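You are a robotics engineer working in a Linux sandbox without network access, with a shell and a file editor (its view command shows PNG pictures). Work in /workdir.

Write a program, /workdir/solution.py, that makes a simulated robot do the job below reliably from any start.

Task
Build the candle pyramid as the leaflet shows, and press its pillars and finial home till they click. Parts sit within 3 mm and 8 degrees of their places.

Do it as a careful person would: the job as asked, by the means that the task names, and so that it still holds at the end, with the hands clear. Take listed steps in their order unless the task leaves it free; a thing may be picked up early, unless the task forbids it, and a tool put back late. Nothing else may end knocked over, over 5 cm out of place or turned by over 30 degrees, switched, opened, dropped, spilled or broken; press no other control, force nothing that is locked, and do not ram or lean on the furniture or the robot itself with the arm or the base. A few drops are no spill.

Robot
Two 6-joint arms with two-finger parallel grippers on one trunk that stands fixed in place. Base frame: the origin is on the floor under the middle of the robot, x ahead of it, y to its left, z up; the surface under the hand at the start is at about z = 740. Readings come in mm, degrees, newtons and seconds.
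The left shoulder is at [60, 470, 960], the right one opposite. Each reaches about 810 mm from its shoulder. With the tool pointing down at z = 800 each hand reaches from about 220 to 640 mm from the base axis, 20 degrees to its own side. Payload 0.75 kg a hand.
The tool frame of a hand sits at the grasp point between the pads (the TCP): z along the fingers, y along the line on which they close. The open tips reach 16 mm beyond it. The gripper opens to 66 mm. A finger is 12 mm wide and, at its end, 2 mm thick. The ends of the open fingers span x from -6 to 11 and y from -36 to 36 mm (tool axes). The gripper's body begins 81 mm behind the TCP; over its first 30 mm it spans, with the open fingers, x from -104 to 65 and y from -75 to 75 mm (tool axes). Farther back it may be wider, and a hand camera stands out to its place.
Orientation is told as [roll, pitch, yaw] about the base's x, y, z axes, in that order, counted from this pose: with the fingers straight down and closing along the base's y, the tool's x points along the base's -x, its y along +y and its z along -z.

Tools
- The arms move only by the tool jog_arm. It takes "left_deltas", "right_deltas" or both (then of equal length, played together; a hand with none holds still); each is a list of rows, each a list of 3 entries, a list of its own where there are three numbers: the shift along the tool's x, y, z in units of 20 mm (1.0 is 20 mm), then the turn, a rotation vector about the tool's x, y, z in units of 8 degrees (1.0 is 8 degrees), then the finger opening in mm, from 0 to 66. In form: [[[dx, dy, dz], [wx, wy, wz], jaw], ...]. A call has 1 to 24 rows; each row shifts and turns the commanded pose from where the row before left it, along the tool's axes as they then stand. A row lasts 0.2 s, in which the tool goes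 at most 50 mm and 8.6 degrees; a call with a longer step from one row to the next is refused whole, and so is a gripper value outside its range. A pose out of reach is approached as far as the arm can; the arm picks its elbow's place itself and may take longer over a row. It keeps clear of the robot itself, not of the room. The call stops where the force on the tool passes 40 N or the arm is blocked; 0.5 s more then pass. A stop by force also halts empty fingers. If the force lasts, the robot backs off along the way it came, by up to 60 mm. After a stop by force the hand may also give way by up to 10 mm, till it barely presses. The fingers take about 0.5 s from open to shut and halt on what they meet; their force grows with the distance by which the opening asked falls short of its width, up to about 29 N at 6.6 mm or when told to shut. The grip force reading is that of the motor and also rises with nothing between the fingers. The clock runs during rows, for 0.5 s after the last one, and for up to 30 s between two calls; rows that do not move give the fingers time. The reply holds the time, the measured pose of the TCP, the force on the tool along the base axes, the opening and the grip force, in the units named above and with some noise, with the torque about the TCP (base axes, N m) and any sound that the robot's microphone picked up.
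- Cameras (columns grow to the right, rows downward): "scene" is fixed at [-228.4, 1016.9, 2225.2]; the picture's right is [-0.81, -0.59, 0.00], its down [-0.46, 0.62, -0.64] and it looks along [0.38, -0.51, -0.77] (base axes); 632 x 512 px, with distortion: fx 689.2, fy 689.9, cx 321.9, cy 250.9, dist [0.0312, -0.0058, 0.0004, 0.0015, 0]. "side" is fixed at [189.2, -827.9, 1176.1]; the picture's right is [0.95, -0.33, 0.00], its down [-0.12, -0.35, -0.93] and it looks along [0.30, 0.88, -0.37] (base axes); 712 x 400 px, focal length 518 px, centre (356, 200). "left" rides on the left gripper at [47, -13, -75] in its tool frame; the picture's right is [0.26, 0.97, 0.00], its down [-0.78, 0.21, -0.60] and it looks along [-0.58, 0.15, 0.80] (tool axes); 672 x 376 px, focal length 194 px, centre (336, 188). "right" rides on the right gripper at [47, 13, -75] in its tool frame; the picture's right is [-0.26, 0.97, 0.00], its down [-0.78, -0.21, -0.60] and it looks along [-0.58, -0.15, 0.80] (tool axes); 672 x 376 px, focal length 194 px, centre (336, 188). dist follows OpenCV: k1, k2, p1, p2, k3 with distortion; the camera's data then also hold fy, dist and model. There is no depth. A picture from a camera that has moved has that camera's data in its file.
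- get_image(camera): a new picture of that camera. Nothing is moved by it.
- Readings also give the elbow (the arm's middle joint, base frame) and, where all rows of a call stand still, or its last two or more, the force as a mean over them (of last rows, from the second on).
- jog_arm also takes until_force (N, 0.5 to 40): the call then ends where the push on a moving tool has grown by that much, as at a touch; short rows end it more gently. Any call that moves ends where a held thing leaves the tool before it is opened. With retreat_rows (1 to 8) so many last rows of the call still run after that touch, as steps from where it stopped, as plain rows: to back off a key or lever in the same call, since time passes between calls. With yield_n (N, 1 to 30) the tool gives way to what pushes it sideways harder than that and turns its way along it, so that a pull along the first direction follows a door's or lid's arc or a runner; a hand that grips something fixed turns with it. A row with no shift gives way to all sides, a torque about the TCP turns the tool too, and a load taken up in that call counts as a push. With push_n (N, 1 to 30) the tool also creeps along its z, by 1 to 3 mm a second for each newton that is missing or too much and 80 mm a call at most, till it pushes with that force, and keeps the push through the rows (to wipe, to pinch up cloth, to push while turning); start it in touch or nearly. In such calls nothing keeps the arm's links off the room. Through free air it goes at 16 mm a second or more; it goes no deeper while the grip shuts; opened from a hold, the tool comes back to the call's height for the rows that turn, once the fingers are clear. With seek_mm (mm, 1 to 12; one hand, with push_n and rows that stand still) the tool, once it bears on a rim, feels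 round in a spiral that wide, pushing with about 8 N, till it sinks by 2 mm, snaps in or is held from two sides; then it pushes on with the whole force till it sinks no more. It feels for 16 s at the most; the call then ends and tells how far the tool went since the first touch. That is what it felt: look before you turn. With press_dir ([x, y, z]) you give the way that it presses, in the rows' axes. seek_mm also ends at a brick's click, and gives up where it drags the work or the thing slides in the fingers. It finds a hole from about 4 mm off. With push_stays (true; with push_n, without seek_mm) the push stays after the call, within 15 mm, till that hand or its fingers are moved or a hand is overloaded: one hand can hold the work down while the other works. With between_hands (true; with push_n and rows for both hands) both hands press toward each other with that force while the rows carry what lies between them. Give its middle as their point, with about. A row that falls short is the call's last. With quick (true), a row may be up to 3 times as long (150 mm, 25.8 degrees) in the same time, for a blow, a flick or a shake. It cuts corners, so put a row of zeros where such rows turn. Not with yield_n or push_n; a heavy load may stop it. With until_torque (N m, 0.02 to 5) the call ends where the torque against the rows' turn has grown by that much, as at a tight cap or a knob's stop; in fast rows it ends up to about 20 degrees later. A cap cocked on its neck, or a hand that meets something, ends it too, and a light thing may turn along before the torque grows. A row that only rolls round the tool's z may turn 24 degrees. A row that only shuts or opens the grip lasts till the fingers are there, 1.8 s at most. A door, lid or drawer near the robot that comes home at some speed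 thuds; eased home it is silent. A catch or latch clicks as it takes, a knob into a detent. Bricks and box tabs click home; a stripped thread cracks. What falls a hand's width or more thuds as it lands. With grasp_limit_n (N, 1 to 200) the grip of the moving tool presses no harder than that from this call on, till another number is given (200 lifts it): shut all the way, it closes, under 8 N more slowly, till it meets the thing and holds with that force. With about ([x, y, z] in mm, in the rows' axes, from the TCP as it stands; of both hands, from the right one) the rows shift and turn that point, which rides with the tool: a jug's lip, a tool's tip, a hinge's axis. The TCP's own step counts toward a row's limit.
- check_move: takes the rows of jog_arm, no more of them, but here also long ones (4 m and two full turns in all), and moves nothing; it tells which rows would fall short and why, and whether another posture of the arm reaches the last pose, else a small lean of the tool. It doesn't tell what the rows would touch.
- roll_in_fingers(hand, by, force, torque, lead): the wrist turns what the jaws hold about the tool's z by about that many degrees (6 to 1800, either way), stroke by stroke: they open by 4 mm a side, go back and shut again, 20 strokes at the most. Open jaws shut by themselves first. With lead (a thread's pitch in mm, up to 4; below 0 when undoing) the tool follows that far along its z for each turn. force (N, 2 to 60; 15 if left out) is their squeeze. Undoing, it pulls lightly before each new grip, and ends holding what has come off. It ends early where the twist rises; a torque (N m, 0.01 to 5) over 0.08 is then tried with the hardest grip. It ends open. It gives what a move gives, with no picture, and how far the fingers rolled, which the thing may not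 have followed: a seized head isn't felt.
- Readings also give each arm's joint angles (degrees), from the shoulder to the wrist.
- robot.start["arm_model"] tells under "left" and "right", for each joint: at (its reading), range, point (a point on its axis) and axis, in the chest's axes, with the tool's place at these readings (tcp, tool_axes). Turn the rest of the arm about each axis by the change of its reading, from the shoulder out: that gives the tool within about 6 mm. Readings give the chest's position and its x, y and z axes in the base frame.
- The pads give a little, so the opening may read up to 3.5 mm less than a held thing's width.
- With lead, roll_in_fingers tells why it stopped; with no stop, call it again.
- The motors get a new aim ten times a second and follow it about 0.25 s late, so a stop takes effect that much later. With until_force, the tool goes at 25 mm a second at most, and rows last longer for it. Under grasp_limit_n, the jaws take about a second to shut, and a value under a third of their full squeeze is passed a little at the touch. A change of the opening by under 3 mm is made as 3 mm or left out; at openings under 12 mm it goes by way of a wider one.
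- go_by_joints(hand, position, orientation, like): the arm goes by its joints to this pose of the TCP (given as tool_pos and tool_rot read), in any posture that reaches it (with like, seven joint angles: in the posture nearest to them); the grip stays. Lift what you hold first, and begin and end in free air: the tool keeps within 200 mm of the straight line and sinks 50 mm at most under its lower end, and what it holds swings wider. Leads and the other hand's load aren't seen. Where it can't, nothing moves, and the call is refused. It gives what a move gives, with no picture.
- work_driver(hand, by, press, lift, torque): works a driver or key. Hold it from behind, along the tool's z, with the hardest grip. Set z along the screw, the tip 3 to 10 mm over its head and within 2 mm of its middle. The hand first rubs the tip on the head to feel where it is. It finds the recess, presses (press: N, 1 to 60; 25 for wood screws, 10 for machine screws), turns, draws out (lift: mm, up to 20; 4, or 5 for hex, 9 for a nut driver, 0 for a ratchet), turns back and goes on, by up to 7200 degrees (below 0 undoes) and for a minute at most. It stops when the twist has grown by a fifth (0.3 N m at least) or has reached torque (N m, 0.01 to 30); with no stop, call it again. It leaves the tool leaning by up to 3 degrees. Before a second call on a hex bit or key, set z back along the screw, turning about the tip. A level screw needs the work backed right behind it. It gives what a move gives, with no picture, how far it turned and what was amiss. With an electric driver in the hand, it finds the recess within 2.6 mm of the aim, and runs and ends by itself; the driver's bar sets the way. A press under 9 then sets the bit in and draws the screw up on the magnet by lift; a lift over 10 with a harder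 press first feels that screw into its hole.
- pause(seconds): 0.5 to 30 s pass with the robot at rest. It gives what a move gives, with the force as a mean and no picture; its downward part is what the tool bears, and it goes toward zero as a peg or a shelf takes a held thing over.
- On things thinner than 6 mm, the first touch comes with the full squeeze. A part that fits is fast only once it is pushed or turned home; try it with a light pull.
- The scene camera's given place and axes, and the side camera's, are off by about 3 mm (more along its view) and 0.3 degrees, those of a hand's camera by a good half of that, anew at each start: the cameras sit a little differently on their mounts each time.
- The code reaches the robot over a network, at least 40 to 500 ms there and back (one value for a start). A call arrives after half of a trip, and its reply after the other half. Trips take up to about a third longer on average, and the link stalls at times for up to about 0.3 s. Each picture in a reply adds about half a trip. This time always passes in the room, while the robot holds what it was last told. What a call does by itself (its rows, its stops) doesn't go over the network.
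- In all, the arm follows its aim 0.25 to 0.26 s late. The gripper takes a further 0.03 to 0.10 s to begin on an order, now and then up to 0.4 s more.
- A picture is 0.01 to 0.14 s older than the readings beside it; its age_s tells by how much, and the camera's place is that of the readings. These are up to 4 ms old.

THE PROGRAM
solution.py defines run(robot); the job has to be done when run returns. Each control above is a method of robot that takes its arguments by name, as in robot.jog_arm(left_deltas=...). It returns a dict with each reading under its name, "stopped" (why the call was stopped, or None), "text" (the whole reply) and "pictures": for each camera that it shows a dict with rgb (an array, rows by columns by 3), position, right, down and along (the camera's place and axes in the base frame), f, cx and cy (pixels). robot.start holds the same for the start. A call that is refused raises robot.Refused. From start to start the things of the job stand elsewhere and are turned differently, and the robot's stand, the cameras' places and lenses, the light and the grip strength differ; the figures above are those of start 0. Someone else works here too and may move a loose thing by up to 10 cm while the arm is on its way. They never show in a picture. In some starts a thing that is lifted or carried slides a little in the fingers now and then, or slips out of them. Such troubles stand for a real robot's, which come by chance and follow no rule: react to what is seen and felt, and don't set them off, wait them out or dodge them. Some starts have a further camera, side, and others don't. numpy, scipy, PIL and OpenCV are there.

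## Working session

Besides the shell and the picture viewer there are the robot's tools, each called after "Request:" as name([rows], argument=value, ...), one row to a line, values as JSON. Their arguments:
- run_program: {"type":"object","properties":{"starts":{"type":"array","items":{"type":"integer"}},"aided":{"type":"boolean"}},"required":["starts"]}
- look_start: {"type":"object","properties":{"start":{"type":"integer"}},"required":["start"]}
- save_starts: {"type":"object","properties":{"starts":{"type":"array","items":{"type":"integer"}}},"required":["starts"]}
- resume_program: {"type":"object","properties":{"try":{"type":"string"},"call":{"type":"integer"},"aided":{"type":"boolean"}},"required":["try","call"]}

Start 0 reads:
t: 0.0
left_tool_pos: [363.8, 204.2, 1004.4]
left_tool_rot: [0.6, 0.7, -0.2]
left_contact_force: [-0.4, 0.7, 0.6]
left_moment: [-0.03, -0.01, 0.03]
left_width: 66.1
left_grasp_force: 0.1
left_joint angles: [41.2, 9.8, 0.0, 88.1, 0.1, 83.1, 41.0]
left_elbow: [143.0, 397.9, 1244.9]
right_tool_pos: [335.8, -107.4, 1008.5]
right_tool_rot: [-0.7, 0.6, 0.2]
right_contact_force: [0.4, -0.1, 0.5]
right_moment: [0.04, -0.01, 0.0]
right_width: 66.1
right_grasp_force: 0.0
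right_joint angles: [52.8, 20.1, 0.0, 72.4, 0.0, 88.5, 52.5]
right_elbow: [155.9, -343.1, 1221.1]
chest position: [-0.0, -0.1, 960.0]
chest axes: [[1.0, -0.0002, 0.0], [0.0002, 1.0, 0.0], [0.0, 0.0, 1.0]]
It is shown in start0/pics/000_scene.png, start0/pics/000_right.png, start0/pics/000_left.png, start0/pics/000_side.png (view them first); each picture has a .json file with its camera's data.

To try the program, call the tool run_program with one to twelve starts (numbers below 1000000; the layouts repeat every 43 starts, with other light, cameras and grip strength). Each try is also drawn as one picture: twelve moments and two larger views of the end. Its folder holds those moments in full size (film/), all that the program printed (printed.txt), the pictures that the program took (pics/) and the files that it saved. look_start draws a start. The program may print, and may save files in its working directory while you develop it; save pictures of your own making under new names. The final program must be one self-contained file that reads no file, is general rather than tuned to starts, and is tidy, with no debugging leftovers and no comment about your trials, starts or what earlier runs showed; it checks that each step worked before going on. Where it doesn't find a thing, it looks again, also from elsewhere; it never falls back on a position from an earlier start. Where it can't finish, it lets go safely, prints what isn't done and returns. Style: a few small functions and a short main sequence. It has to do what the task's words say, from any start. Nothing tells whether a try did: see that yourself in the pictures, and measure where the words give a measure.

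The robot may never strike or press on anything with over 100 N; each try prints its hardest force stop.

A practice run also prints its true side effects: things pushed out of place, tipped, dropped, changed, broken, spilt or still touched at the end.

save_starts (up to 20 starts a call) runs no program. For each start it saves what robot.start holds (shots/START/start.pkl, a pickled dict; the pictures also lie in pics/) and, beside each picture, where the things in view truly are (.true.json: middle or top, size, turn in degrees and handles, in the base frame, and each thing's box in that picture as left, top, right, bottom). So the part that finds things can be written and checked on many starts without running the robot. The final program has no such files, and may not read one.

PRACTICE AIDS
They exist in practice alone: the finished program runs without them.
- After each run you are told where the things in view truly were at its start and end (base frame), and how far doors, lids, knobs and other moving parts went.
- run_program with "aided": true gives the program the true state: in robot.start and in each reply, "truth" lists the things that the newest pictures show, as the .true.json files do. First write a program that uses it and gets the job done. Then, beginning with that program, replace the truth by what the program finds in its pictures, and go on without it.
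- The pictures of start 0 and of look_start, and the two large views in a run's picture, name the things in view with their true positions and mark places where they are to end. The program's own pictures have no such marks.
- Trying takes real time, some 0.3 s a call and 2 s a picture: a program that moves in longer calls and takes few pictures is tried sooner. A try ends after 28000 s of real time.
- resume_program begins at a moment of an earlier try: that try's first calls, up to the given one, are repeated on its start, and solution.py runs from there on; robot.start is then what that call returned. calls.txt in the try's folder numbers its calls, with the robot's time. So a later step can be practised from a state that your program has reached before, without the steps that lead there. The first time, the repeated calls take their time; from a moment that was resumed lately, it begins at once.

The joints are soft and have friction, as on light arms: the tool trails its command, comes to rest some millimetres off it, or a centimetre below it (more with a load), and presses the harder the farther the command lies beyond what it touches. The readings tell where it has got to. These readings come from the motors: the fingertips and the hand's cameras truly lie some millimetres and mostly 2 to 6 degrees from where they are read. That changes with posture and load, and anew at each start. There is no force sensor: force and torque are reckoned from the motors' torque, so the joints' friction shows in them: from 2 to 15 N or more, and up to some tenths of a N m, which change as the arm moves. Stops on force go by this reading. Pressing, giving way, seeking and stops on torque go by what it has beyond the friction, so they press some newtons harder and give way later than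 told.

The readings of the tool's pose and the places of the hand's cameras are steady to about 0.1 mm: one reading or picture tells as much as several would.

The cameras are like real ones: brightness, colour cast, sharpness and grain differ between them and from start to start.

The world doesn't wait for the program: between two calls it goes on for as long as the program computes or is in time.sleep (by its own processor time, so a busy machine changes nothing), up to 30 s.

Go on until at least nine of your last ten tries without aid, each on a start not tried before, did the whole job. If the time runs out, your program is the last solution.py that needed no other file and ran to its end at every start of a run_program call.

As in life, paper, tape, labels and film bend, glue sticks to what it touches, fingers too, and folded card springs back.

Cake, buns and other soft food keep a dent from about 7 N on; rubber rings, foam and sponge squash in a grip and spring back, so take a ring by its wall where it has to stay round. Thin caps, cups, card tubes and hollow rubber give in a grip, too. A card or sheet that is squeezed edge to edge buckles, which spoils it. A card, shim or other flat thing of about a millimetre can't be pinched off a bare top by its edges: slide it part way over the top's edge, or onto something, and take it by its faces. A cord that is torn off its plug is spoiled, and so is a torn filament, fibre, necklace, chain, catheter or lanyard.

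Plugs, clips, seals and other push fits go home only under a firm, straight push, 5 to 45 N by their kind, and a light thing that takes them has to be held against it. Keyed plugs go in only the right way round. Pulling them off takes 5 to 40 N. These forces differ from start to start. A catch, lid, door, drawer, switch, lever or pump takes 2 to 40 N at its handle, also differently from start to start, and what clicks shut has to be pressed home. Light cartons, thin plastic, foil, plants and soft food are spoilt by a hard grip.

```bash
cd /workdir; ls -laR . | head -50; cat start0/pics/*.json; nproc; free -g; python3 -c "import cv2, numpy, scipy; print(cv2.__version__, numpy.__version__, scipy.__version__)"
```

```text
.:
total 16
drwxr-xr-x  4 agent agent 4096 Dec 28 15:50 .
drwxr-xr-x 22 root  root  4096 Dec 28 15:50 ..
drwxr-xr-x  2 agent agent 4096 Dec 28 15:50 pics
drwxr-xr-x  3 agent agent 4096 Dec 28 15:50 start0

./pics:
total 8
drwxr-xr-x 2 agent agent 4096 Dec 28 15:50 .
drwxr-xr-x 4 agent agent 4096 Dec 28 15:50 ..

./start0:
total 12
drwxr-xr-x 3 agent agent 4096 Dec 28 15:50 .
drwxr-xr-x 4 agent agent 4096 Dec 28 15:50 ..
drwxr-xr-x 2 agent agent 4096 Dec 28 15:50 pics

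./start0/pics:
total 1640
drwxr-xr-x 2 agent agent   4096 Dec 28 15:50 .
drwxr-xr-x 3 agent agent   4096 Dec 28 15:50 ..
-rw-r--r-- 1 agent agent    196 Jan  1  1970 000_left.json
-rw-r--r-- 1 agent agent 408214 Jan  1  1970 000_left.png
-rw-r--r-- 1 agent agent    198 Jan  1  1970 000_right.json
-rw-r--r-- 1 agent agent 348611 Jan  1  1970 000_right.png
-rw-r--r-- 1 agent agent    277 Jan  1  1970 000_scene.json
-rw-r--r-- 1 agent agent 476124 Jan  1  1970 000_scene.png
-rw-r--r-- 1 agent agent    197 Jan  1  1970 000_side.json
-rw-r--r-- 1 agent agent 412870 Jan  1  1970 000_side.png
{"position": [317.7, 190.8, 1079.3], "right": [-0.2527, 0.9675, 0.0134], "down": [0.7843, 0.1967, 0.5883], "along": [0.5665, 0.1592, -0.8085], "f": 194.2, "cx": 336.0, "cy": 188.0, "age_s": 0.044}{"position": [289.3, -95.0, 1083.0], "right": [0.2534, 0.9672, -0.0156], "down": [0.7822, -0.1953, 0.5916], "along": [0.5691, -0.1621, -0.8061], "f": 194.2, "cx": 336.0, "cy": 188.0, "age_s": 0.029}{"position": [-228.4, 1016.9, 2225.2], "right": [-0.8058, -0.5922, 0.0], "down": [-0.4571, 0.6219, -0.6358], "along": [0.3766, -0.5123, -0.7718], "f": 689.2, "cx": 321.9, "cy": 250.9, "fy": 689.9, "dist": [0.0312, -0.0058, 0.0004, 0.0015, 0], "model": "radial", "age_s": 0.052}{"position": [189.2, -827.9, 1176.1], "right": [0.9451, -0.3268, 0.0], "down": [-0.1212, -0.3505, -0.9287], "along": [0.3035, 0.8777, -0.3709], "f": 518.2, "cx": 356.0, "cy": 200.0, "age_s": 0.029}2
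               total        used        free      shared  buff/cache   available
Mem:               3           0           3           0           0           3
Swap:              0           0           0
4.12.0 2.3.5 1.16.1
```

View /workdir/start0/pics/000_scene.png

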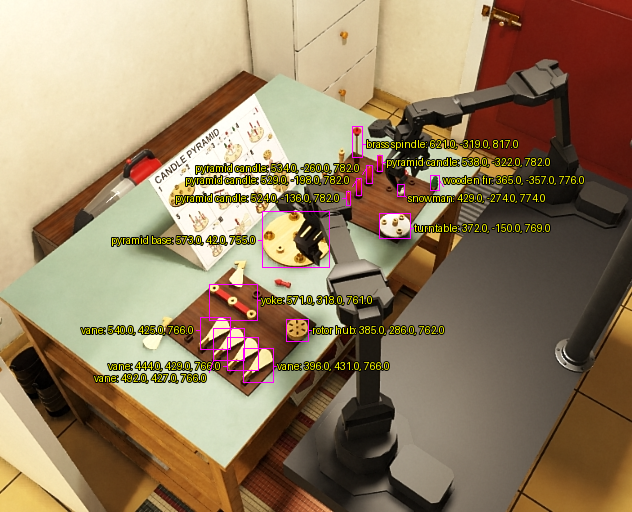

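View /workdir/start0/pics/000_right.png

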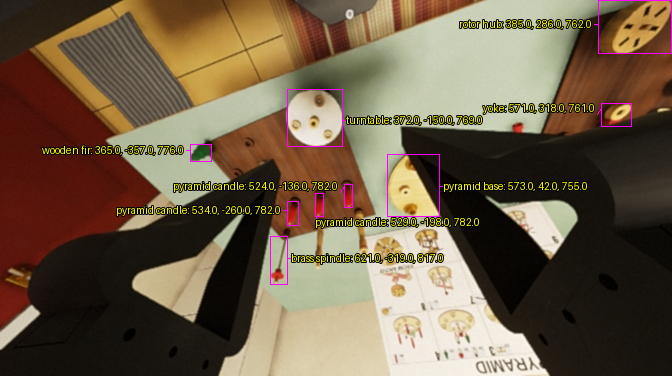

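View /workdir/start0/pics/000_left.png

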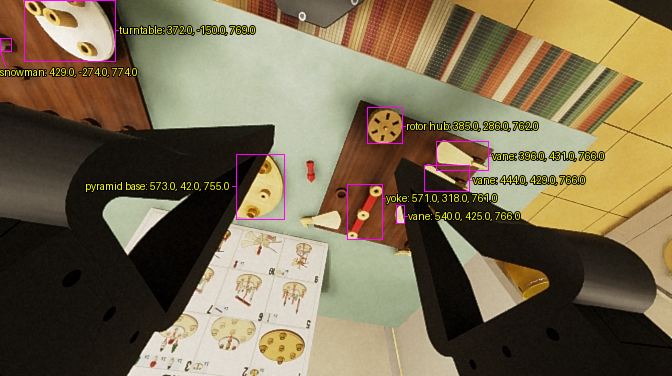

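View /workdir/start0/pics/000_side.png

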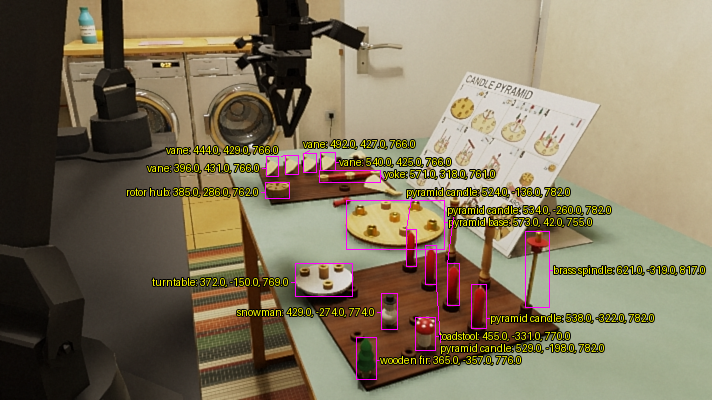

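Request:
save_starts(starts=[0,1,2,3,4,5,6,7,8,9,10,11,12,13,14,15,16,17,18,19])

```text
shots/0: start.pkl, pics/000_scene.true.json, pics/000_right.true.json, pics/000_left.true.json, pics/000_side.true.json
shots/1: start.pkl, pics/000_scene.true.json, pics/000_right.true.json, pics/000_left.true.json, pics/000_side.true.json
shots/2: start.pkl, pics/000_scene.true.json, pics/000_right.true.json, pics/000_left.true.json, pics/000_side.true.json
shots/3: start.pkl, pics/000_scene.true.json, pics/000_right.true.json, pics/000_left.true.json, pics/000_side.true.json
shots/4: start.pkl, pics/000_scene.true.json, pics/000_right.true.json, pics/000_left.true.json, pics/000_side.true.json
shots/5: start.pkl, pics/000_scene.true.json, pics/000_right.true.json, pics/000_left.true.json, pics/000_side.true.json
shots/6: start.pkl, pics/000_scene.true.json, pics/000_right.true.json, pics/000_left.true.json, pics/000_side.true.json
shots/7: start.pkl, pics/000_scene.true.json, pics/000_right.true.json, pics/000_left.true.json, pics/000_side.true.json
shots/8: start.pkl, pics/000_scene.true.json, pics/000_right.true.json, pics/000_left.true.json, pics/000_side.true.json
shots/9: start.pkl, pics/000_scene.true.json, pics/000_right.true.json, pics/000_left.true.json, pics/000_side.true.json
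shots/10: start.pkl, pics/000_scene.true.json, pics/000_right.true.json, pics/000_left.true.json, pics/000_side.true.json
shots/11: start.pkl, pics/000_scene.true.json, pics/000_right.true.json, pics/000_left.true.json, pics/000_side.true.json
shots/12: start.pkl, pics/000_scene.true.json, pics/000_right.true.json, pics/000_left.true.json, pics/000_side.true.json
shots/13: start.pkl, pics/000_scene.true.json, pics/000_right.true.json, pics/000_left.true.json, pics/000_side.true.json
shots/14: start.pkl, pics/000_scene.true.json, pics/000_right.true.json, pics/000_left.true.json, pics/000_side.true.json
shots/15: start.pkl, pics/000_scene.true.json, pics/000_right.true.json, pics/000_left.true.json, pics/000_side.true.json
shots/16: start.pkl, pics/000_scene.true.json, pics/000_right.true.json, pics/000_left.true.json, pics/000_side.true.json
shots/17: start.pkl, pics/000_scene.true.json, pics/000_right.true.json, pics/000_left.true.json, pics/000_side.true.json
shots/18: start.pkl, pics/000_scene.true.json, pics/000_right.true.json, pics/000_left.true.json, pics/000_side.true.json
shots/19: start.pkl, pics/000_scene.true.json, pics/000_right.true.json, pics/000_left.true.json, pics/000_side.true.json
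```

```bash
cd /workdir; ls -R shots/0 shots/1; for f in shots/0/pics/*.true.json; do echo $f; cat $f; echo; done; python3 -c "
import pickle
d=pickle.load(open('shots/0/start.pkl','rb'))
for k,v in d.items():
    if k!='pictures': print(k,':',v)
for k,v in d['pictures'].items(): print(k,{a:(b if a!='rgb' else b.shape) for a,b in v.items()})
"
```

```text
shots/0:
pics
start.pkl

shots/0/pics:
000_left.json
000_left.png
000_left.true.json
000_right.json
000_right.png
000_right.true.json
000_scene.json
000_scene.png
000_scene.true.json
000_side.json
000_side.png
000_side.true.json

shots/1:
pics
start.pkl

shots/1/pics:
000_left.json
000_left.png
000_left.true.json
000_right.json
000_right.png
000_right.true.json
000_scene.json
000_scene.png
000_scene.true.json
000_side.json
000_side.png
000_side.true.json
shots/0/pics/000_left.true.json
{"time_s": 0.0, "things": [{"name": "pyramid base", "centre": [573.0, 42.0, 755.0], "size": [196.0, 196.0, 31.0], "yaw": -97.0, "tilt": 0, "foot_top_z": [740.0, 771.0], "box": [236, 154, 284, 219]}, {"name": "turntable", "centre": [372.0, -150.0, 769.0], "size": [88.0, 88.0, 42.0], "yaw": -159.0, "tilt": 0, "foot_top_z": [748.0, 790.0], "box": [24, 0, 115, 61]}, {"name": "wooden fir", "centre": [365.0, -357.0, 776.0], "size": [24.0, 24.0, 57.0], "yaw": 69.0, "tilt": 0, "foot_top_z": [748.0, 805.0]}, {"name": "toadstool", "centre": [455.0, -331.0, 770.0], "size": [25.0, 25.0, 45.0], "yaw": 171.0, "tilt": 0, "foot_top_z": [748.0, 793.0]}, {"name": "snowman", "centre": [429.0, -274.0, 774.0], "size": [22.0, 22.0, 52.0], "yaw": 49.0, "tilt": 0, "foot_top_z": [748.0, 800.0], "box": [0, 38, 11, 51]}, {"name": "pyramid candle", "centre": [524.0, -136.0, 782.0], "size": [14.0, 14.0, 69.0], "yaw": -86.0, "tilt": 0, "foot_top_z": [748.0, 817.0]},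 {"name": "pyramid candle", "centre": [529.0, -198.0, 782.0], "size": [14.0, 14.0, 69.0], "yaw": -86.0, "tilt": 0, "foot_top_z": [748.0, 817.0]}, {"name": "pyramid candle", "centre": [534.0, -260.0, 782.0], "size": [14.0, 14.0, 69.0], "yaw": -86.0, "tilt": 0, "foot_top_z": [748.0, 817.0]}, {"name": "pyramid candle", "centre": [538.0, -322.0, 782.0], "size": [14.0, 14.0, 69.0], "yaw": -86.0, "tilt": 0, "foot_top_z": [748.0, 817.0]}, {"name": "brass spindle", "centre": [621.0, -319.0, 817.0], "size": [28.0, 28.0, 137.0], "yaw": -86.0, "tilt": 2, "foot_top_z": [748.0, 886.0]}, {"name": "yoke", "centre": [571.0, 318.0, 761.0], "size": [156.0, 24.0, 10.0], "yaw": -2.0, "tilt": 0, "foot_top_z": [756.0, 766.0], "box": [347, 184, 382, 239]}, {"name": "rotor hub", "centre": [385.0, 286.0, 762.0], "size": [54.0, 54.0, 28.0], "yaw": -110.0, "tilt": 0, "foot_top_z": [748.0, 776.0], "box": [367, 107, 402, 143]}, {"name": "vane", "centre": [396.0, 431.0, 766.0], "size": [95.0, 32.0, 40.0], "yaw": -92.0, "tilt": 2, "foot_top_z": [745.0, 788.0], "box": [436, 141, 488, 170]}, {"name": "vane", "centre": [444.0, 429.0, 766.0], "size": [95.0, 32.0, 40.0], "yaw": -92.0, "tilt": 2, "foot_top_z": [745.0, 788.0], "box": [424, 165, 469, 191]}, {"name": "vane", "centre": [492.0, 427.0, 766.0], "size": [95.0, 32.0, 40.0], "yaw": -92.0, "tilt": 2, "foot_top_z": [745.0, 788.0]}, {"name": "vane", "centre": [540.0, 425.0, 766.0], "size": [95.0, 32.0, 40.0], "yaw": -92.0, "tilt": 2, "foot_top_z": [745.0, 788.0], "box": [396, 205, 404, 223]}]}
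shots/0/pics/000_right.true.json
{"time_s": 0.0, "things": [{"name": "pyramid base", "centre": [573.0, 42.0, 755.0], "size": [196.0, 196.0, 31.0], "yaw": -97.0, "tilt": 0, "foot_top_z": [740.0, 771.0], "box": [387, 154, 439, 216]}, {"name": "turntable", "centre": [372.0, -150.0, 769.0], "size": [88.0, 88.0, 42.0], "yaw": -159.0, "tilt": 0, "foot_top_z": [748.0, 790.0], "box": [287, 89, 342, 146]}, {"name": "wooden fir", "centre": [365.0, -357.0, 776.0], "size": [24.0, 24.0, 57.0], "yaw": 69.0, "tilt": 0, "foot_top_z": [748.0, 805.0], "box": [190, 144, 211, 161]}, {"name": "toadstool", "centre": [455.0, -331.0, 770.0], "size": [25.0, 25.0, 45.0], "yaw": 171.0, "tilt": 0, "foot_top_z": [748.0, 793.0]}, {"name": "snowman", "centre": [429.0, -274.0, 774.0], "size": [22.0, 22.0, 52.0], "yaw": 49.0, "tilt": 0, "foot_top_z": [748.0, 800.0]}, {"name": "pyramid candle", "centre": [524.0, -136.0, 782.0], "size": [14.0, 14.0, 69.0], "yaw": -86.0, "tilt": 0, "foot_top_z": [748.0, 817.0], "box": [344, 184, 352, 207]}, {"name": "pyramid candle", "centre": [529.0, -198.0, 782.0], "size": [14.0, 14.0, 69.0], "yaw": -86.0, "tilt": 0, "foot_top_z": [748.0, 817.0], "box": [315, 193, 323, 216]}, {"name": "pyramid candle", "centre": [534.0, -260.0, 782.0], "size": [14.0, 14.0, 69.0], "yaw": -86.0, "tilt": 0, "foot_top_z": [748.0, 817.0], "box": [287, 201, 298, 225]}, {"name": "pyramid candle", "centre": [538.0, -322.0, 782.0], "size": [14.0, 14.0, 69.0], "yaw": -86.0, "tilt": 0, "foot_top_z": [748.0, 817.0]}, {"name": "brass spindle", "centre": [621.0, -319.0, 817.0], "size": [28.0, 28.0, 137.0], "yaw": -86.0, "tilt": 2, "foot_top_z": [748.0, 886.0], "box": [270, 236, 287, 284]}, {"name": "yoke", "centre": [571.0, 318.0, 761.0], "size": [156.0, 24.0, 10.0], "yaw": -2.0, "tilt": 0, "foot_top_z":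 [756.0, 766.0], "box": [601, 103, 631, 126]}, {"name": "rotor hub", "centre": [385.0, 286.0, 762.0], "size": [54.0, 54.0, 28.0], "yaw": -110.0, "tilt": 0, "foot_top_z": [748.0, 776.0], "box": [598, 0, 671, 53]}, {"name": "vane", "centre": [396.0, 431.0, 766.0], "size": [95.0, 32.0, 40.0], "yaw": -92.0, "tilt": 2, "foot_top_z": [745.0, 788.0]}, {"name": "vane", "centre": [444.0, 429.0, 766.0], "size": [95.0, 32.0, 40.0], "yaw": -92.0, "tilt": 2, "foot_top_z": [745.0, 788.0]}, {"name": "vane", "centre": [492.0, 427.0, 766.0], "size": [95.0, 32.0, 40.0], "yaw": -92.0, "tilt": 2, "foot_top_z": [745.0, 788.0]}, {"name": "vane", "centre": [540.0, 425.0, 766.0], "size": [95.0, 32.0, 40.0], "yaw": -92.0, "tilt": 2, "foot_top_z": [745.0, 788.0]}]}
shots/0/pics/000_scene.true.json
{"time_s": 0.0, "things": [{"name": "pyramid base", "centre": [573.0, 42.0, 755.0], "size": [196.0, 196.0, 31.0], "yaw": -97.0, "tilt": 0, "foot_top_z": [740.0, 771.0], "box": [262, 211, 329, 267]}, {"name": "turntable", "centre": [372.0, -150.0, 769.0], "size": [88.0, 88.0, 42.0], "yaw": -159.0, "tilt": 0, "foot_top_z": [748.0, 790.0], "box": [379, 213, 410, 238]}, {"name": "wooden fir", "centre": [365.0, -357.0, 776.0], "size": [24.0, 24.0, 57.0], "yaw": 69.0, "tilt": 0, "foot_top_z": [748.0, 805.0], "box": [430, 175, 439, 190]}, {"name": "toadstool", "centre": [455.0, -331.0, 770.0], "size": [25.0, 25.0, 45.0], "yaw": 171.0, "tilt": 0, "foot_top_z": [748.0, 793.0]}, {"name": "snowman", "centre": [429.0, -274.0, 774.0], "size": [22.0, 22.0, 52.0], "yaw": 49.0, "tilt": 0, "foot_top_z": [748.0, 800.0], "box": [397, 184, 404, 196]}, {"name": "pyramid candle", "centre": [524.0, -136.0, 782.0], "size": [14.0, 14.0, 69.0], "yaw": -86.0, "tilt": 0, "foot_top_z": [748.0, 817.0], "box": [346, 191, 350, 205]},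 {"name": "pyramid candle", "centre": [529.0, -198.0, 782.0], "size": [14.0, 14.0, 69.0], "yaw": -86.0, "tilt": 0, "foot_top_z": [748.0, 817.0], "box": [356, 178, 361, 195]}, {"name": "pyramid candle", "centre": [534.0, -260.0, 782.0], "size": [14.0, 14.0, 69.0], "yaw": -86.0, "tilt": 0, "foot_top_z": [748.0, 817.0], "box": [366, 165, 372, 183]}, {"name": "pyramid candle", "centre": [538.0, -322.0, 782.0], "size": [14.0, 14.0, 69.0], "yaw": -86.0, "tilt": 0, "foot_top_z": [748.0, 817.0], "box": [377, 155, 382, 171]}, {"name": "brass spindle", "centre": [621.0, -319.0, 817.0], "size": [28.0, 28.0, 137.0], "yaw": -86.0, "tilt": 2, "foot_top_z": [748.0, 886.0], "box": [352, 126, 362, 157]}, {"name": "yoke", "centre": [571.0, 318.0, 761.0], "size": [156.0, 24.0, 10.0], "yaw": -2.0, "tilt": 0, "foot_top_z": [756.0, 766.0], "box": [209, 284, 257, 320]}, {"name": "rotor hub", "centre": [385.0, 286.0, 762.0], "size": [54.0, 54.0, 28.0], "yaw": -110.0, "tilt": 0, "foot_top_z": [748.0, 776.0], "box": [286, 319, 308, 341]}, {"name": "vane", "centre": [396.0, 431.0, 766.0], "size": [95.0, 32.0, 40.0], "yaw": -92.0, "tilt": 2, "foot_top_z": [745.0, 788.0], "box": [243, 348, 273, 382]}, {"name": "vane", "centre": [444.0, 429.0, 766.0], "size": [95.0, 32.0, 40.0], "yaw": -92.0, "tilt": 2, "foot_top_z": [745.0, 788.0], "box": [227, 337, 258, 370]}, {"name": "vane", "centre": [492.0, 427.0, 766.0], "size": [95.0, 32.0, 40.0], "yaw": -92.0, "tilt": 2, "foot_top_z": [745.0, 788.0], "box": [213, 328, 244, 360]}, {"name": "vane", "centre": [540.0, 425.0, 766.0], "size": [95.0, 32.0, 40.0], "yaw": -92.0, "tilt": 2, "foot_top_z": [745.0, 788.0], "box": [200, 317, 230, 349]}]}
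shots/0/pics/000_side.true.json
{"time_s": 0.0, "things": [{"name": "pyramid base", "centre": [573.0, 42.0, 755.0], "size": [196.0, 196.0, 31.0], "yaw": -97.0, "tilt": 0, "foot_top_z": [740.0, 771.0], "box": [346, 200, 444, 249]}, {"name": "turntable", "centre": [372.0, -150.0, 769.0], "size": [88.0, 88.0, 42.0], "yaw": -159.0, "tilt": 0, "foot_top_z": [748.0, 790.0], "box": [295, 263, 352, 296]}, {"name": "wooden fir", "centre": [365.0, -357.0, 776.0], "size": [24.0, 24.0, 57.0], "yaw": 69.0, "tilt": 0, "foot_top_z": [748.0, 805.0], "box": [356, 337, 376, 379]}, {"name": "toadstool", "centre": [455.0, -331.0, 770.0], "size": [25.0, 25.0, 45.0], "yaw": 171.0, "tilt": 0, "foot_top_z": [748.0, 793.0], "box": [415, 317, 435, 350]}, {"name": "snowman", "centre": [429.0, -274.0, 774.0], "size": [22.0, 22.0, 52.0], "yaw": 49.0, "tilt": 0, "foot_top_z": [748.0, 800.0], "box": [381, 293, 397, 329]}, {"name": "pyramid candle", "centre": [524.0, -136.0, 782.0], "size": [14.0, 14.0, 69.0], "yaw": -86.0, "tilt": 0, "foot_top_z": [748.0, 817.0], "box": [406, 229, 416, 266]}, {"name": "pyramid candle", "centre": [529.0, -198.0, 782.0], "size": [14.0, 14.0, 69.0], "yaw": -86.0, "tilt": 0, "foot_top_z": [748.0, 817.0], "box": [425, 245, 436, 284]}, {"name": "pyramid candle", "centre": [534.0, -260.0, 782.0], "size": [14.0, 14.0, 69.0], "yaw": -86.0, "tilt": 0, "foot_top_z": [748.0, 817.0], "box": [447, 263, 459, 305]}, {"name": "pyramid candle", "centre": [538.0, -322.0, 782.0], "size": [14.0, 14.0, 69.0], "yaw": -86.0, "tilt": 0, "foot_top_z": [748.0, 817.0], "box": [471, 284, 486, 328]}, {"name": "brass spindle", "centre": [621.0, -319.0, 817.0], "size": [28.0, 28.0, 137.0], "yaw": -86.0, "tilt": 2, "foot_top_z": [748.0, 886.0], "box": [525, 231, 549, 307]}, {"name": "yoke", "centre":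 [571.0, 318.0, 761.0], "size": [156.0, 24.0, 10.0], "yaw": -2.0, "tilt": 0, "foot_top_z": [756.0, 766.0], "box": [319, 170, 380, 182]}, {"name": "rotor hub", "centre": [385.0, 286.0, 762.0], "size": [54.0, 54.0, 28.0], "yaw": -110.0, "tilt": 0, "foot_top_z": [748.0, 776.0], "box": [265, 182, 289, 198]}, {"name": "vane", "centre": [396.0, 431.0, 766.0], "size": [95.0, 32.0, 40.0], "yaw": -92.0, "tilt": 2, "foot_top_z": [745.0, 788.0], "box": [266, 156, 278, 176]}, {"name": "vane", "centre": [444.0, 429.0, 766.0], "size": [95.0, 32.0, 40.0], "yaw": -92.0, "tilt": 2, "foot_top_z": [745.0, 788.0], "box": [285, 155, 298, 174]}, {"name": "vane", "centre": [492.0, 427.0, 766.0], "size": [95.0, 32.0, 40.0], "yaw": -92.0, "tilt": 2, "foot_top_z": [745.0, 788.0], "box": [303, 153, 316, 172]}, {"name": "vane", "centre": [540.0, 425.0, 766.0], "size": [95.0, 32.0, 40.0], "yaw": -92.0, "tilt": 2, "foot_top_z": [745.0, 788.0], "box": [320, 152, 335, 170]}]}
stopped : None
text : t: 0.0
left_tool_pos: [363.8, 204.2, 1004.4]
left_tool_rot: [0.6, 0.7, -0.2]
left_contact_force: [-0.4, 0.7, 0.6]
left_moment: [-0.03, -0.01, 0.03]
left_width: 66.1
left_grasp_force: 0.1
left_joint angles: [41.2, 9.8, 0.0, 88.1, 0.1, 83.1, 41.0]
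left_elbow: [143.0, 397.9, 1244.9]
right_tool_pos: [335.8, -107.4, 1008.5]
right_tool_rot: [-0.7, 0.6, 0.2]
right_contact_force: [0.4, -0.1, 0.5]
right_moment: [0.04, -0.01, 0.0]
right_width: 66.1
right_grasp_force: 0.0
right_joint angles: [52.8, 20.1, 0.0, 72.4, 0.0, 88.5, 52.5]
right_elbow: [155.9, -343.1, 1221.1]
chest position: [-0.0, -0.1, 960.0]
chest axes: [[1.0, -0.0002, 0.0], [0.0002, 1.0, 0.0], [0.0, 0.0, 1.0]]
t : 0.0
left_tool_pos : [363.8, 204.2, 1004.4]
left_tool_rot : [0.6, 0.7, -0.2]
left_contact_force : [-0.4, 0.7, 0.6]
left_moment : [-0.03, -0.01, 0.03]
left_width : 66.1
left_grasp_force : 0.1
left_joint angles : [41.2, 9.8, 0.0, 88.1, 0.1, 83.1, 41.0]
left_elbow : [143.0, 397.9, 1244.9]
right_tool_pos : [335.8, -107.4, 1008.5]
right_tool_rot : [-0.7, 0.6, 0.2]
right_contact_force : [0.4, -0.1, 0.5]
right_moment : [0.04, -0.01, 0.0]
right_width : 66.1
right_grasp_force : 0.0
right_joint angles : [52.8, 20.1, 0.0, 72.4, 0.0, 88.5, 52.5]
right_elbow : [155.9, -343.1, 1221.1]
chest position : [-0.0, -0.1, 960.0]
chest axes : [[1.0, -0.0002, 0.0], [0.0002, 1.0, 0.0], [0.0, 0.0, 1.0]]
arm_model : {'left': {'at': [41.16, 9.82, 0.0, 88.1, 0.06, 83.08, 40.95], 'range': [[-175.0, 175.0], [-104.0, 70.0], [0.0, 0.0], [2.0, 178.0], [-175.0, 175.0], [-105.0, 126.0], [-175.0, 175.0]], 'point': [[60.0, 470.0, -48.0], [60.0, 470.0, 0.0], [60.0, 470.0, 0.0], [142.7, 397.7, 285.4], [291.8, 267.3, 257.9], [366.4, 202.1, 244.1], [365.0, 203.2, 139.4]], 'axis': [[0.0, 0.0, -1.0], [0.6582, 0.7529, 0.0], [0.0, 0.0, 0.0], [0.6582, 0.7529, 0.0], [-0.7457, 0.6519, 0.1378], [0.6581, 0.7529, -0.001], [0.0138, -0.0108, 0.9998]], 'slides': [False, False, False, False, False, False, False], 'tcp': [363.7, 204.3, 44.4], 'tool_axes': [[-0.9999, 0.0027, 0.013], [0.0028, 0.9999, 0.0107],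 [-0.013, 0.0108, -0.9999]]}, 'right': {'at': [52.75, 20.11, 0.0, 72.37, 0.02, 88.47, 52.51], 'range': [[-175.0, 175.0], [-104.0, 70.0], [0.0, 0.0], [2.0, 178.0], [-175.0, 175.0], [-105.0, 126.0], [-175.0, 175.0]], 'point': [[60.0, -470.0, -48.1], [60.0, -470.0, 0.0], [60.0, -470.0, 0.0], [156.3, -343.4, 261.2], [277.2, -184.3, 252.5], [337.7, -104.8, 248.2], [336.6, -106.2, 143.5]], 'axis': [[0.0, 0.0, 1.0], [-0.796, 0.6053, 0.0], [0.0, 0.0, 0.0], [-0.796, 0.6053, 0.0], [0.6047, 0.7953, -0.0434], [-0.796, 0.6053, 0.0004], [-0.0105, -0.0131, -0.9999]], 'slides': [False, False, False, False, False, False, False], 'tcp': [335.7, -107.4, 48.5], 'tool_axes': [[-0.9999, -0.0034, 0.0097], [-0.0035, 0.9999, -0.0131], [-0.0097, -0.0131, -0.9999]]}}
scene {'position': array([-228.4, 1016.9, 2225.2]), 'right': array([-0.8058, -0.5922,  0.    ]), 'down': array([-0.4571,  0.6219, -0.6358]), 'along': array([ 0.3766, -0.5123, -0.7718]), 'f': 689.2, 'cx': 321.9, 'cy': 250.9, 'fy': 689.9, 'dist': array([ 0.0312, -0.0058,  0.0004,  0.0015,  0.    ]), 'model': 'radial', 'age_s': 0.052, 'rgb': (512, 632, 3)}
right {'position': array([ 289.3,  -95. , 1083. ]), 'right': array([ 0.2534,  0.9672, -0.0156]), 'down': array([ 0.7822, -0.1953,  0.5916]), 'along': array([ 0.5691, -0.1621, -0.8061]), 'f': 194.2, 'cx': 336.0, 'cy': 188.0, 'age_s': 0.029, 'rgb': (376, 672, 3)}
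left {'position': array([ 317.7,  190.8, 1079.3]), 'right': array([-0.2527,  0.9675,  0.0134]), 'down': array([0.7843, 0.1967, 0.5883]), 'along': array([ 0.5665,  0.1592, -0.8085]), 'f': 194.2, 'cx': 336.0, 'cy': 188.0, 'age_s': 0.044, 'rgb': (376, 672, 3)}
side {'position': array([ 189.2, -827.9, 1176.1]), 'right': array([ 0.9451, -0.3268,  0.    ]), 'down': array([-0.1212, -0.3505, -0.9287]), 'along': array([ 0.3035,  0.8777, -0.3709]), 'f': 518.2, 'cx': 356.0, 'cy': 200.0, 'age_s': 0.029, 'rgb': (400, 712, 3)}
```

Request:
save_starts(starts=[20,21,22,23,24,25,26,27,28,29,30,31,32,33,34,35,36,37,38,39])

```text
shots/20: start.pkl, pics/000_scene.true.json, pics/000_right.true.json, pics/000_left.true.json, pics/000_side.true.json
shots/21: start.pkl, pics/000_scene.true.json, pics/000_right.true.json, pics/000_left.true.json, pics/000_side.true.json
shots/22: start.pkl, pics/000_scene.true.json, pics/000_right.true.json, pics/000_left.true.json, pics/000_side.true.json
shots/23: start.pkl, pics/000_scene.true.json, pics/000_right.true.json, pics/000_left.true.json, pics/000_side.true.json
shots/24: start.pkl, pics/000_scene.true.json, pics/000_right.true.json, pics/000_left.true.json, pics/000_side.true.json
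shots/25: start.pkl, pics/000_scene.true.json, pics/000_right.true.json, pics/000_left.true.json, pics/000_side.true.json
shots/26: start.pkl, pics/000_scene.true.json, pics/000_right.true.json, pics/000_left.true.json, pics/000_side.true.json
shots/27: start.pkl, pics/000_scene.true.json, pics/000_right.true.json, pics/000_left.true.json, pics/000_side.true.json
shots/28: start.pkl, pics/000_scene.true.json, pics/000_right.true.json, pics/000_left.true.json, pics/000_side.true.json
shots/29: start.pkl, pics/000_scene.true.json, pics/000_right.true.json, pics/000_left.true.json, pics/000_side.true.json
shots/30: start.pkl, pics/000_scene.true.json, pics/000_right.true.json, pics/000_left.true.json, pics/000_side.true.json
shots/31: start.pkl, pics/000_scene.true.json, pics/000_right.true.json, pics/000_left.true.json, pics/000_side.true.json
shots/32: start.pkl, pics/000_scene.true.json, pics/000_right.true.json, pics/000_left.true.json, pics/000_side.true.json
shots/33: start.pkl, pics/000_scene.true.json, pics/000_right.true.json, pics/000_left.true.json, pics/000_side.true.json
shots/34: start.pkl, pics/000_scene.true.json, pics/000_right.true.json, pics/000_left.true.json, pics/000_side.true.json
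shots/35: start.pkl, pics/000_scene.true.json, pics/000_right.true.json, pics/000_left.true.json, pics/000_side.true.json
shots/36: start.pkl, pics/000_scene.true.json, pics/000_right.true.json, pics/000_left.true.json, pics/000_side.true.json
shots/37: start.pkl, pics/000_scene.true.json, pics/000_right.true.json, pics/000_left.true.json, pics/000_side.true.json
shots/38: start.pkl, pics/000_scene.true.json, pics/000_right.true.json, pics/000_left.true.json, pics/000_side.true.json
shots/39: start.pkl, pics/000_scene.true.json, pics/000_right.true.json, pics/000_left.true.json, pics/000_side.true.json
```

```bash
cd /workdir; mkdir -p v; cat > tools.py <<'E'
import cv2, numpy as np, pickle, json, sys
def load(s): return pickle.load(open(f'/workdir/shots/{s}/start.pkl','rb'))
def bgr(p): return np.ascontiguousarray(p['rgb'][:,:,::-1])
def up(im,k,inter=cv2.INTER_CUBIC): return cv2.resize(im,None,fx=k,fy=k,interpolation=inter)
def grid(ims,n):
    h=max(i.shape[0] for i in ims); w=max(i.shape[1] for i in ims)
    rows=(len(ims)+n-1)//n
    G=np.zeros((rows*h,n*w,3),np.uint8)
    for k,i in enumerate(ims):
        if i.ndim==2: i=cv2.cvtColor(i,cv2.COLOR_GRAY2BGR)
        G[k//n*h:k//n*h+i.shape[0],k%n*w:k%n*w+i.shape[1]]=i
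    return G
E
python3 -c "
from tools import *
d=load(0)
cv2.imwrite('v/a.png',up(bgr(d['pictures']['side'])[50:400,240:620],4))
cv2.imwrite('v/b.png',up(bgr(d['pictures']['scene'])[80:420,120:460],4))
"
```

```text
(no output)
```

View /workdir/v/a.png

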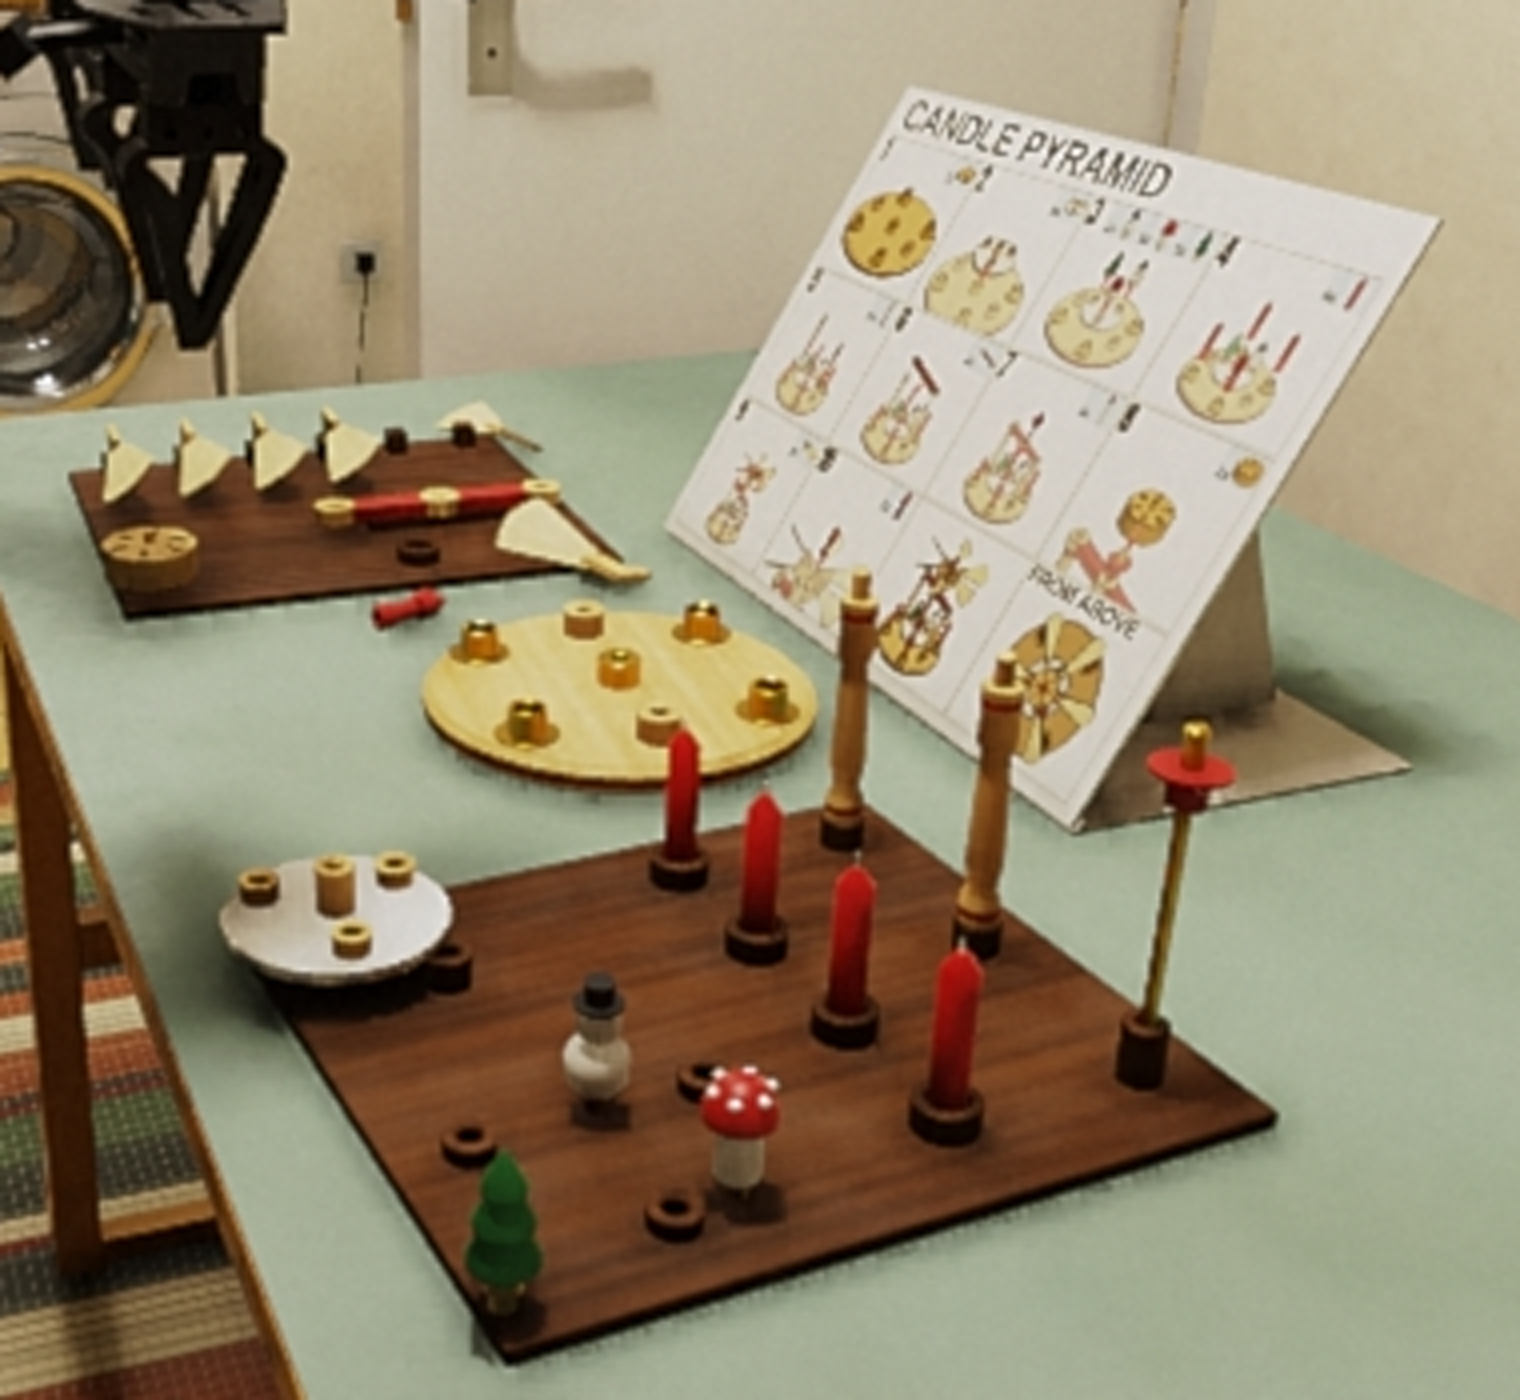

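View /workdir/v/b.png

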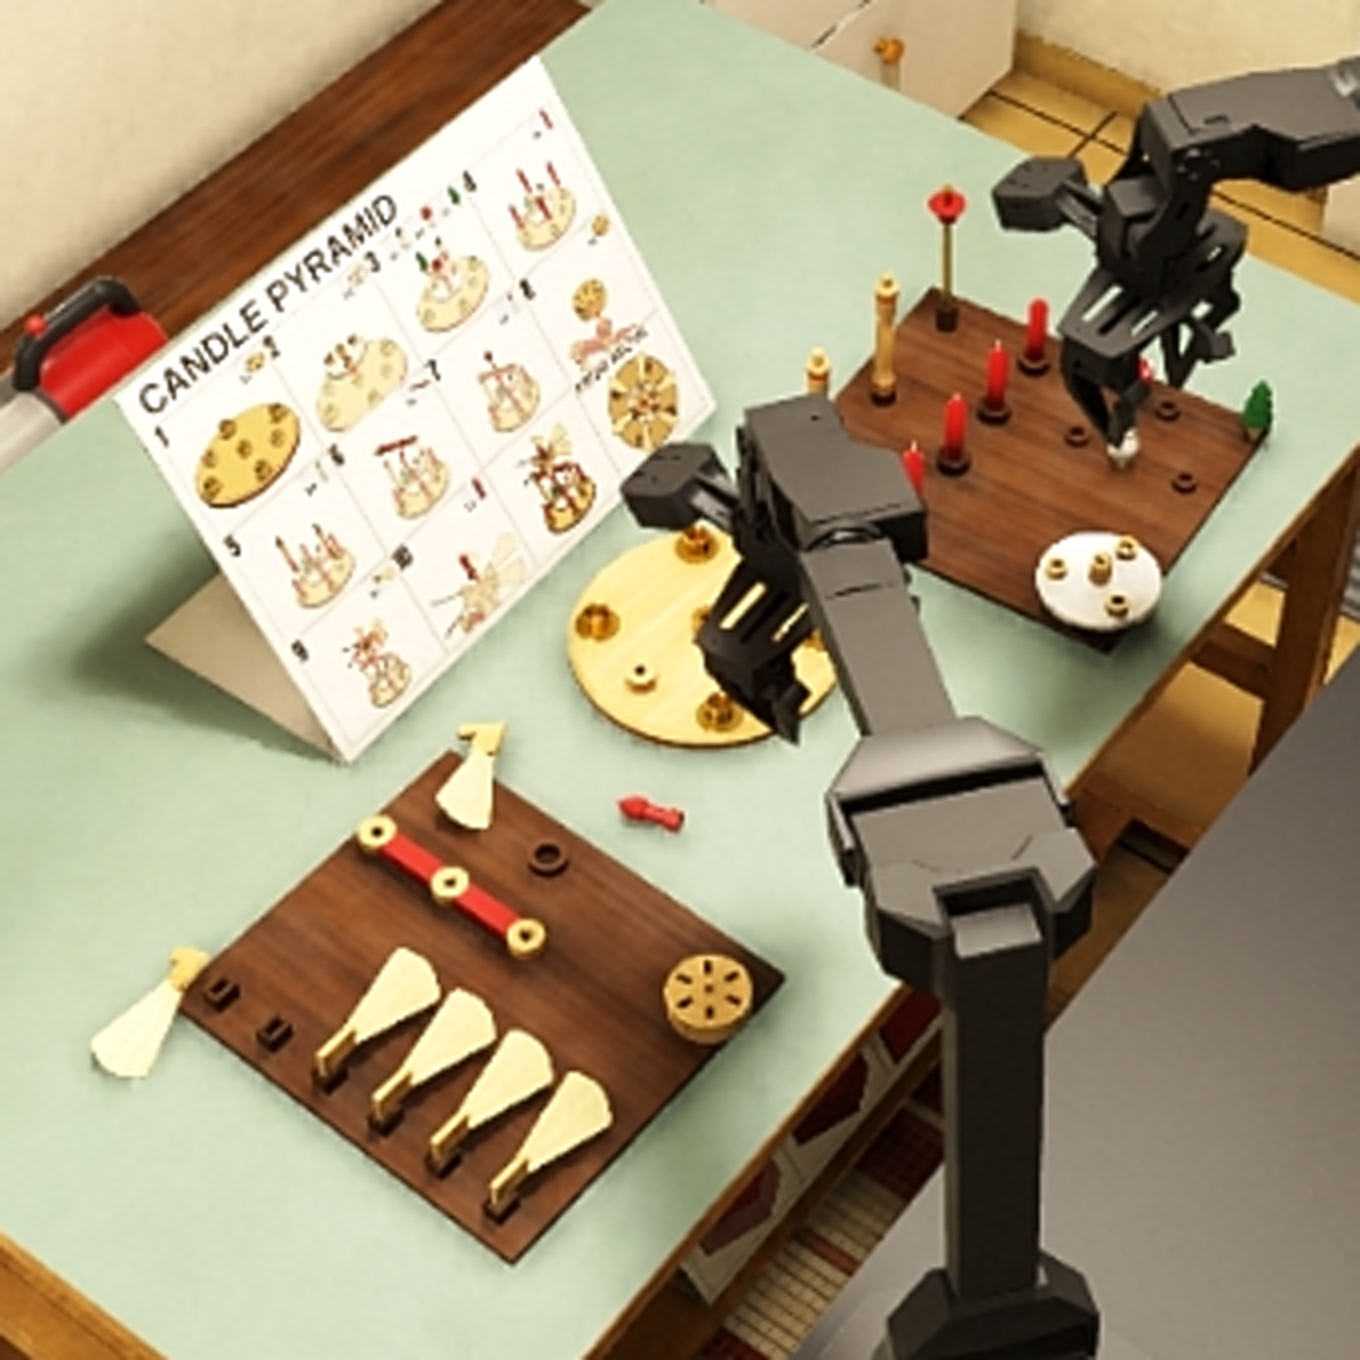

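Request:
save_starts(starts=[40,41,42,43,44,45])

```text
shots/40: start.pkl, pics/000_scene.true.json, pics/000_right.true.json, pics/000_left.true.json, pics/000_side.true.json
shots/41: start.pkl, pics/000_scene.true.json, pics/000_right.true.json, pics/000_left.true.json, pics/000_side.true.json
shots/42: start.pkl, pics/000_scene.true.json, pics/000_right.true.json, pics/000_left.true.json, pics/000_side.true.json
shots/43: start.pkl, pics/000_scene.true.json, pics/000_right.true.json, pics/000_left.true.json, pics/000_side.true.json
shots/44: start.pkl, pics/000_scene.true.json, pics/000_right.true.json, pics/000_left.true.json, pics/000_side.true.json
shots/45: start.pkl, pics/000_scene.true.json, pics/000_right.true.json, pics/000_left.true.json, pics/000_side.true.json
```

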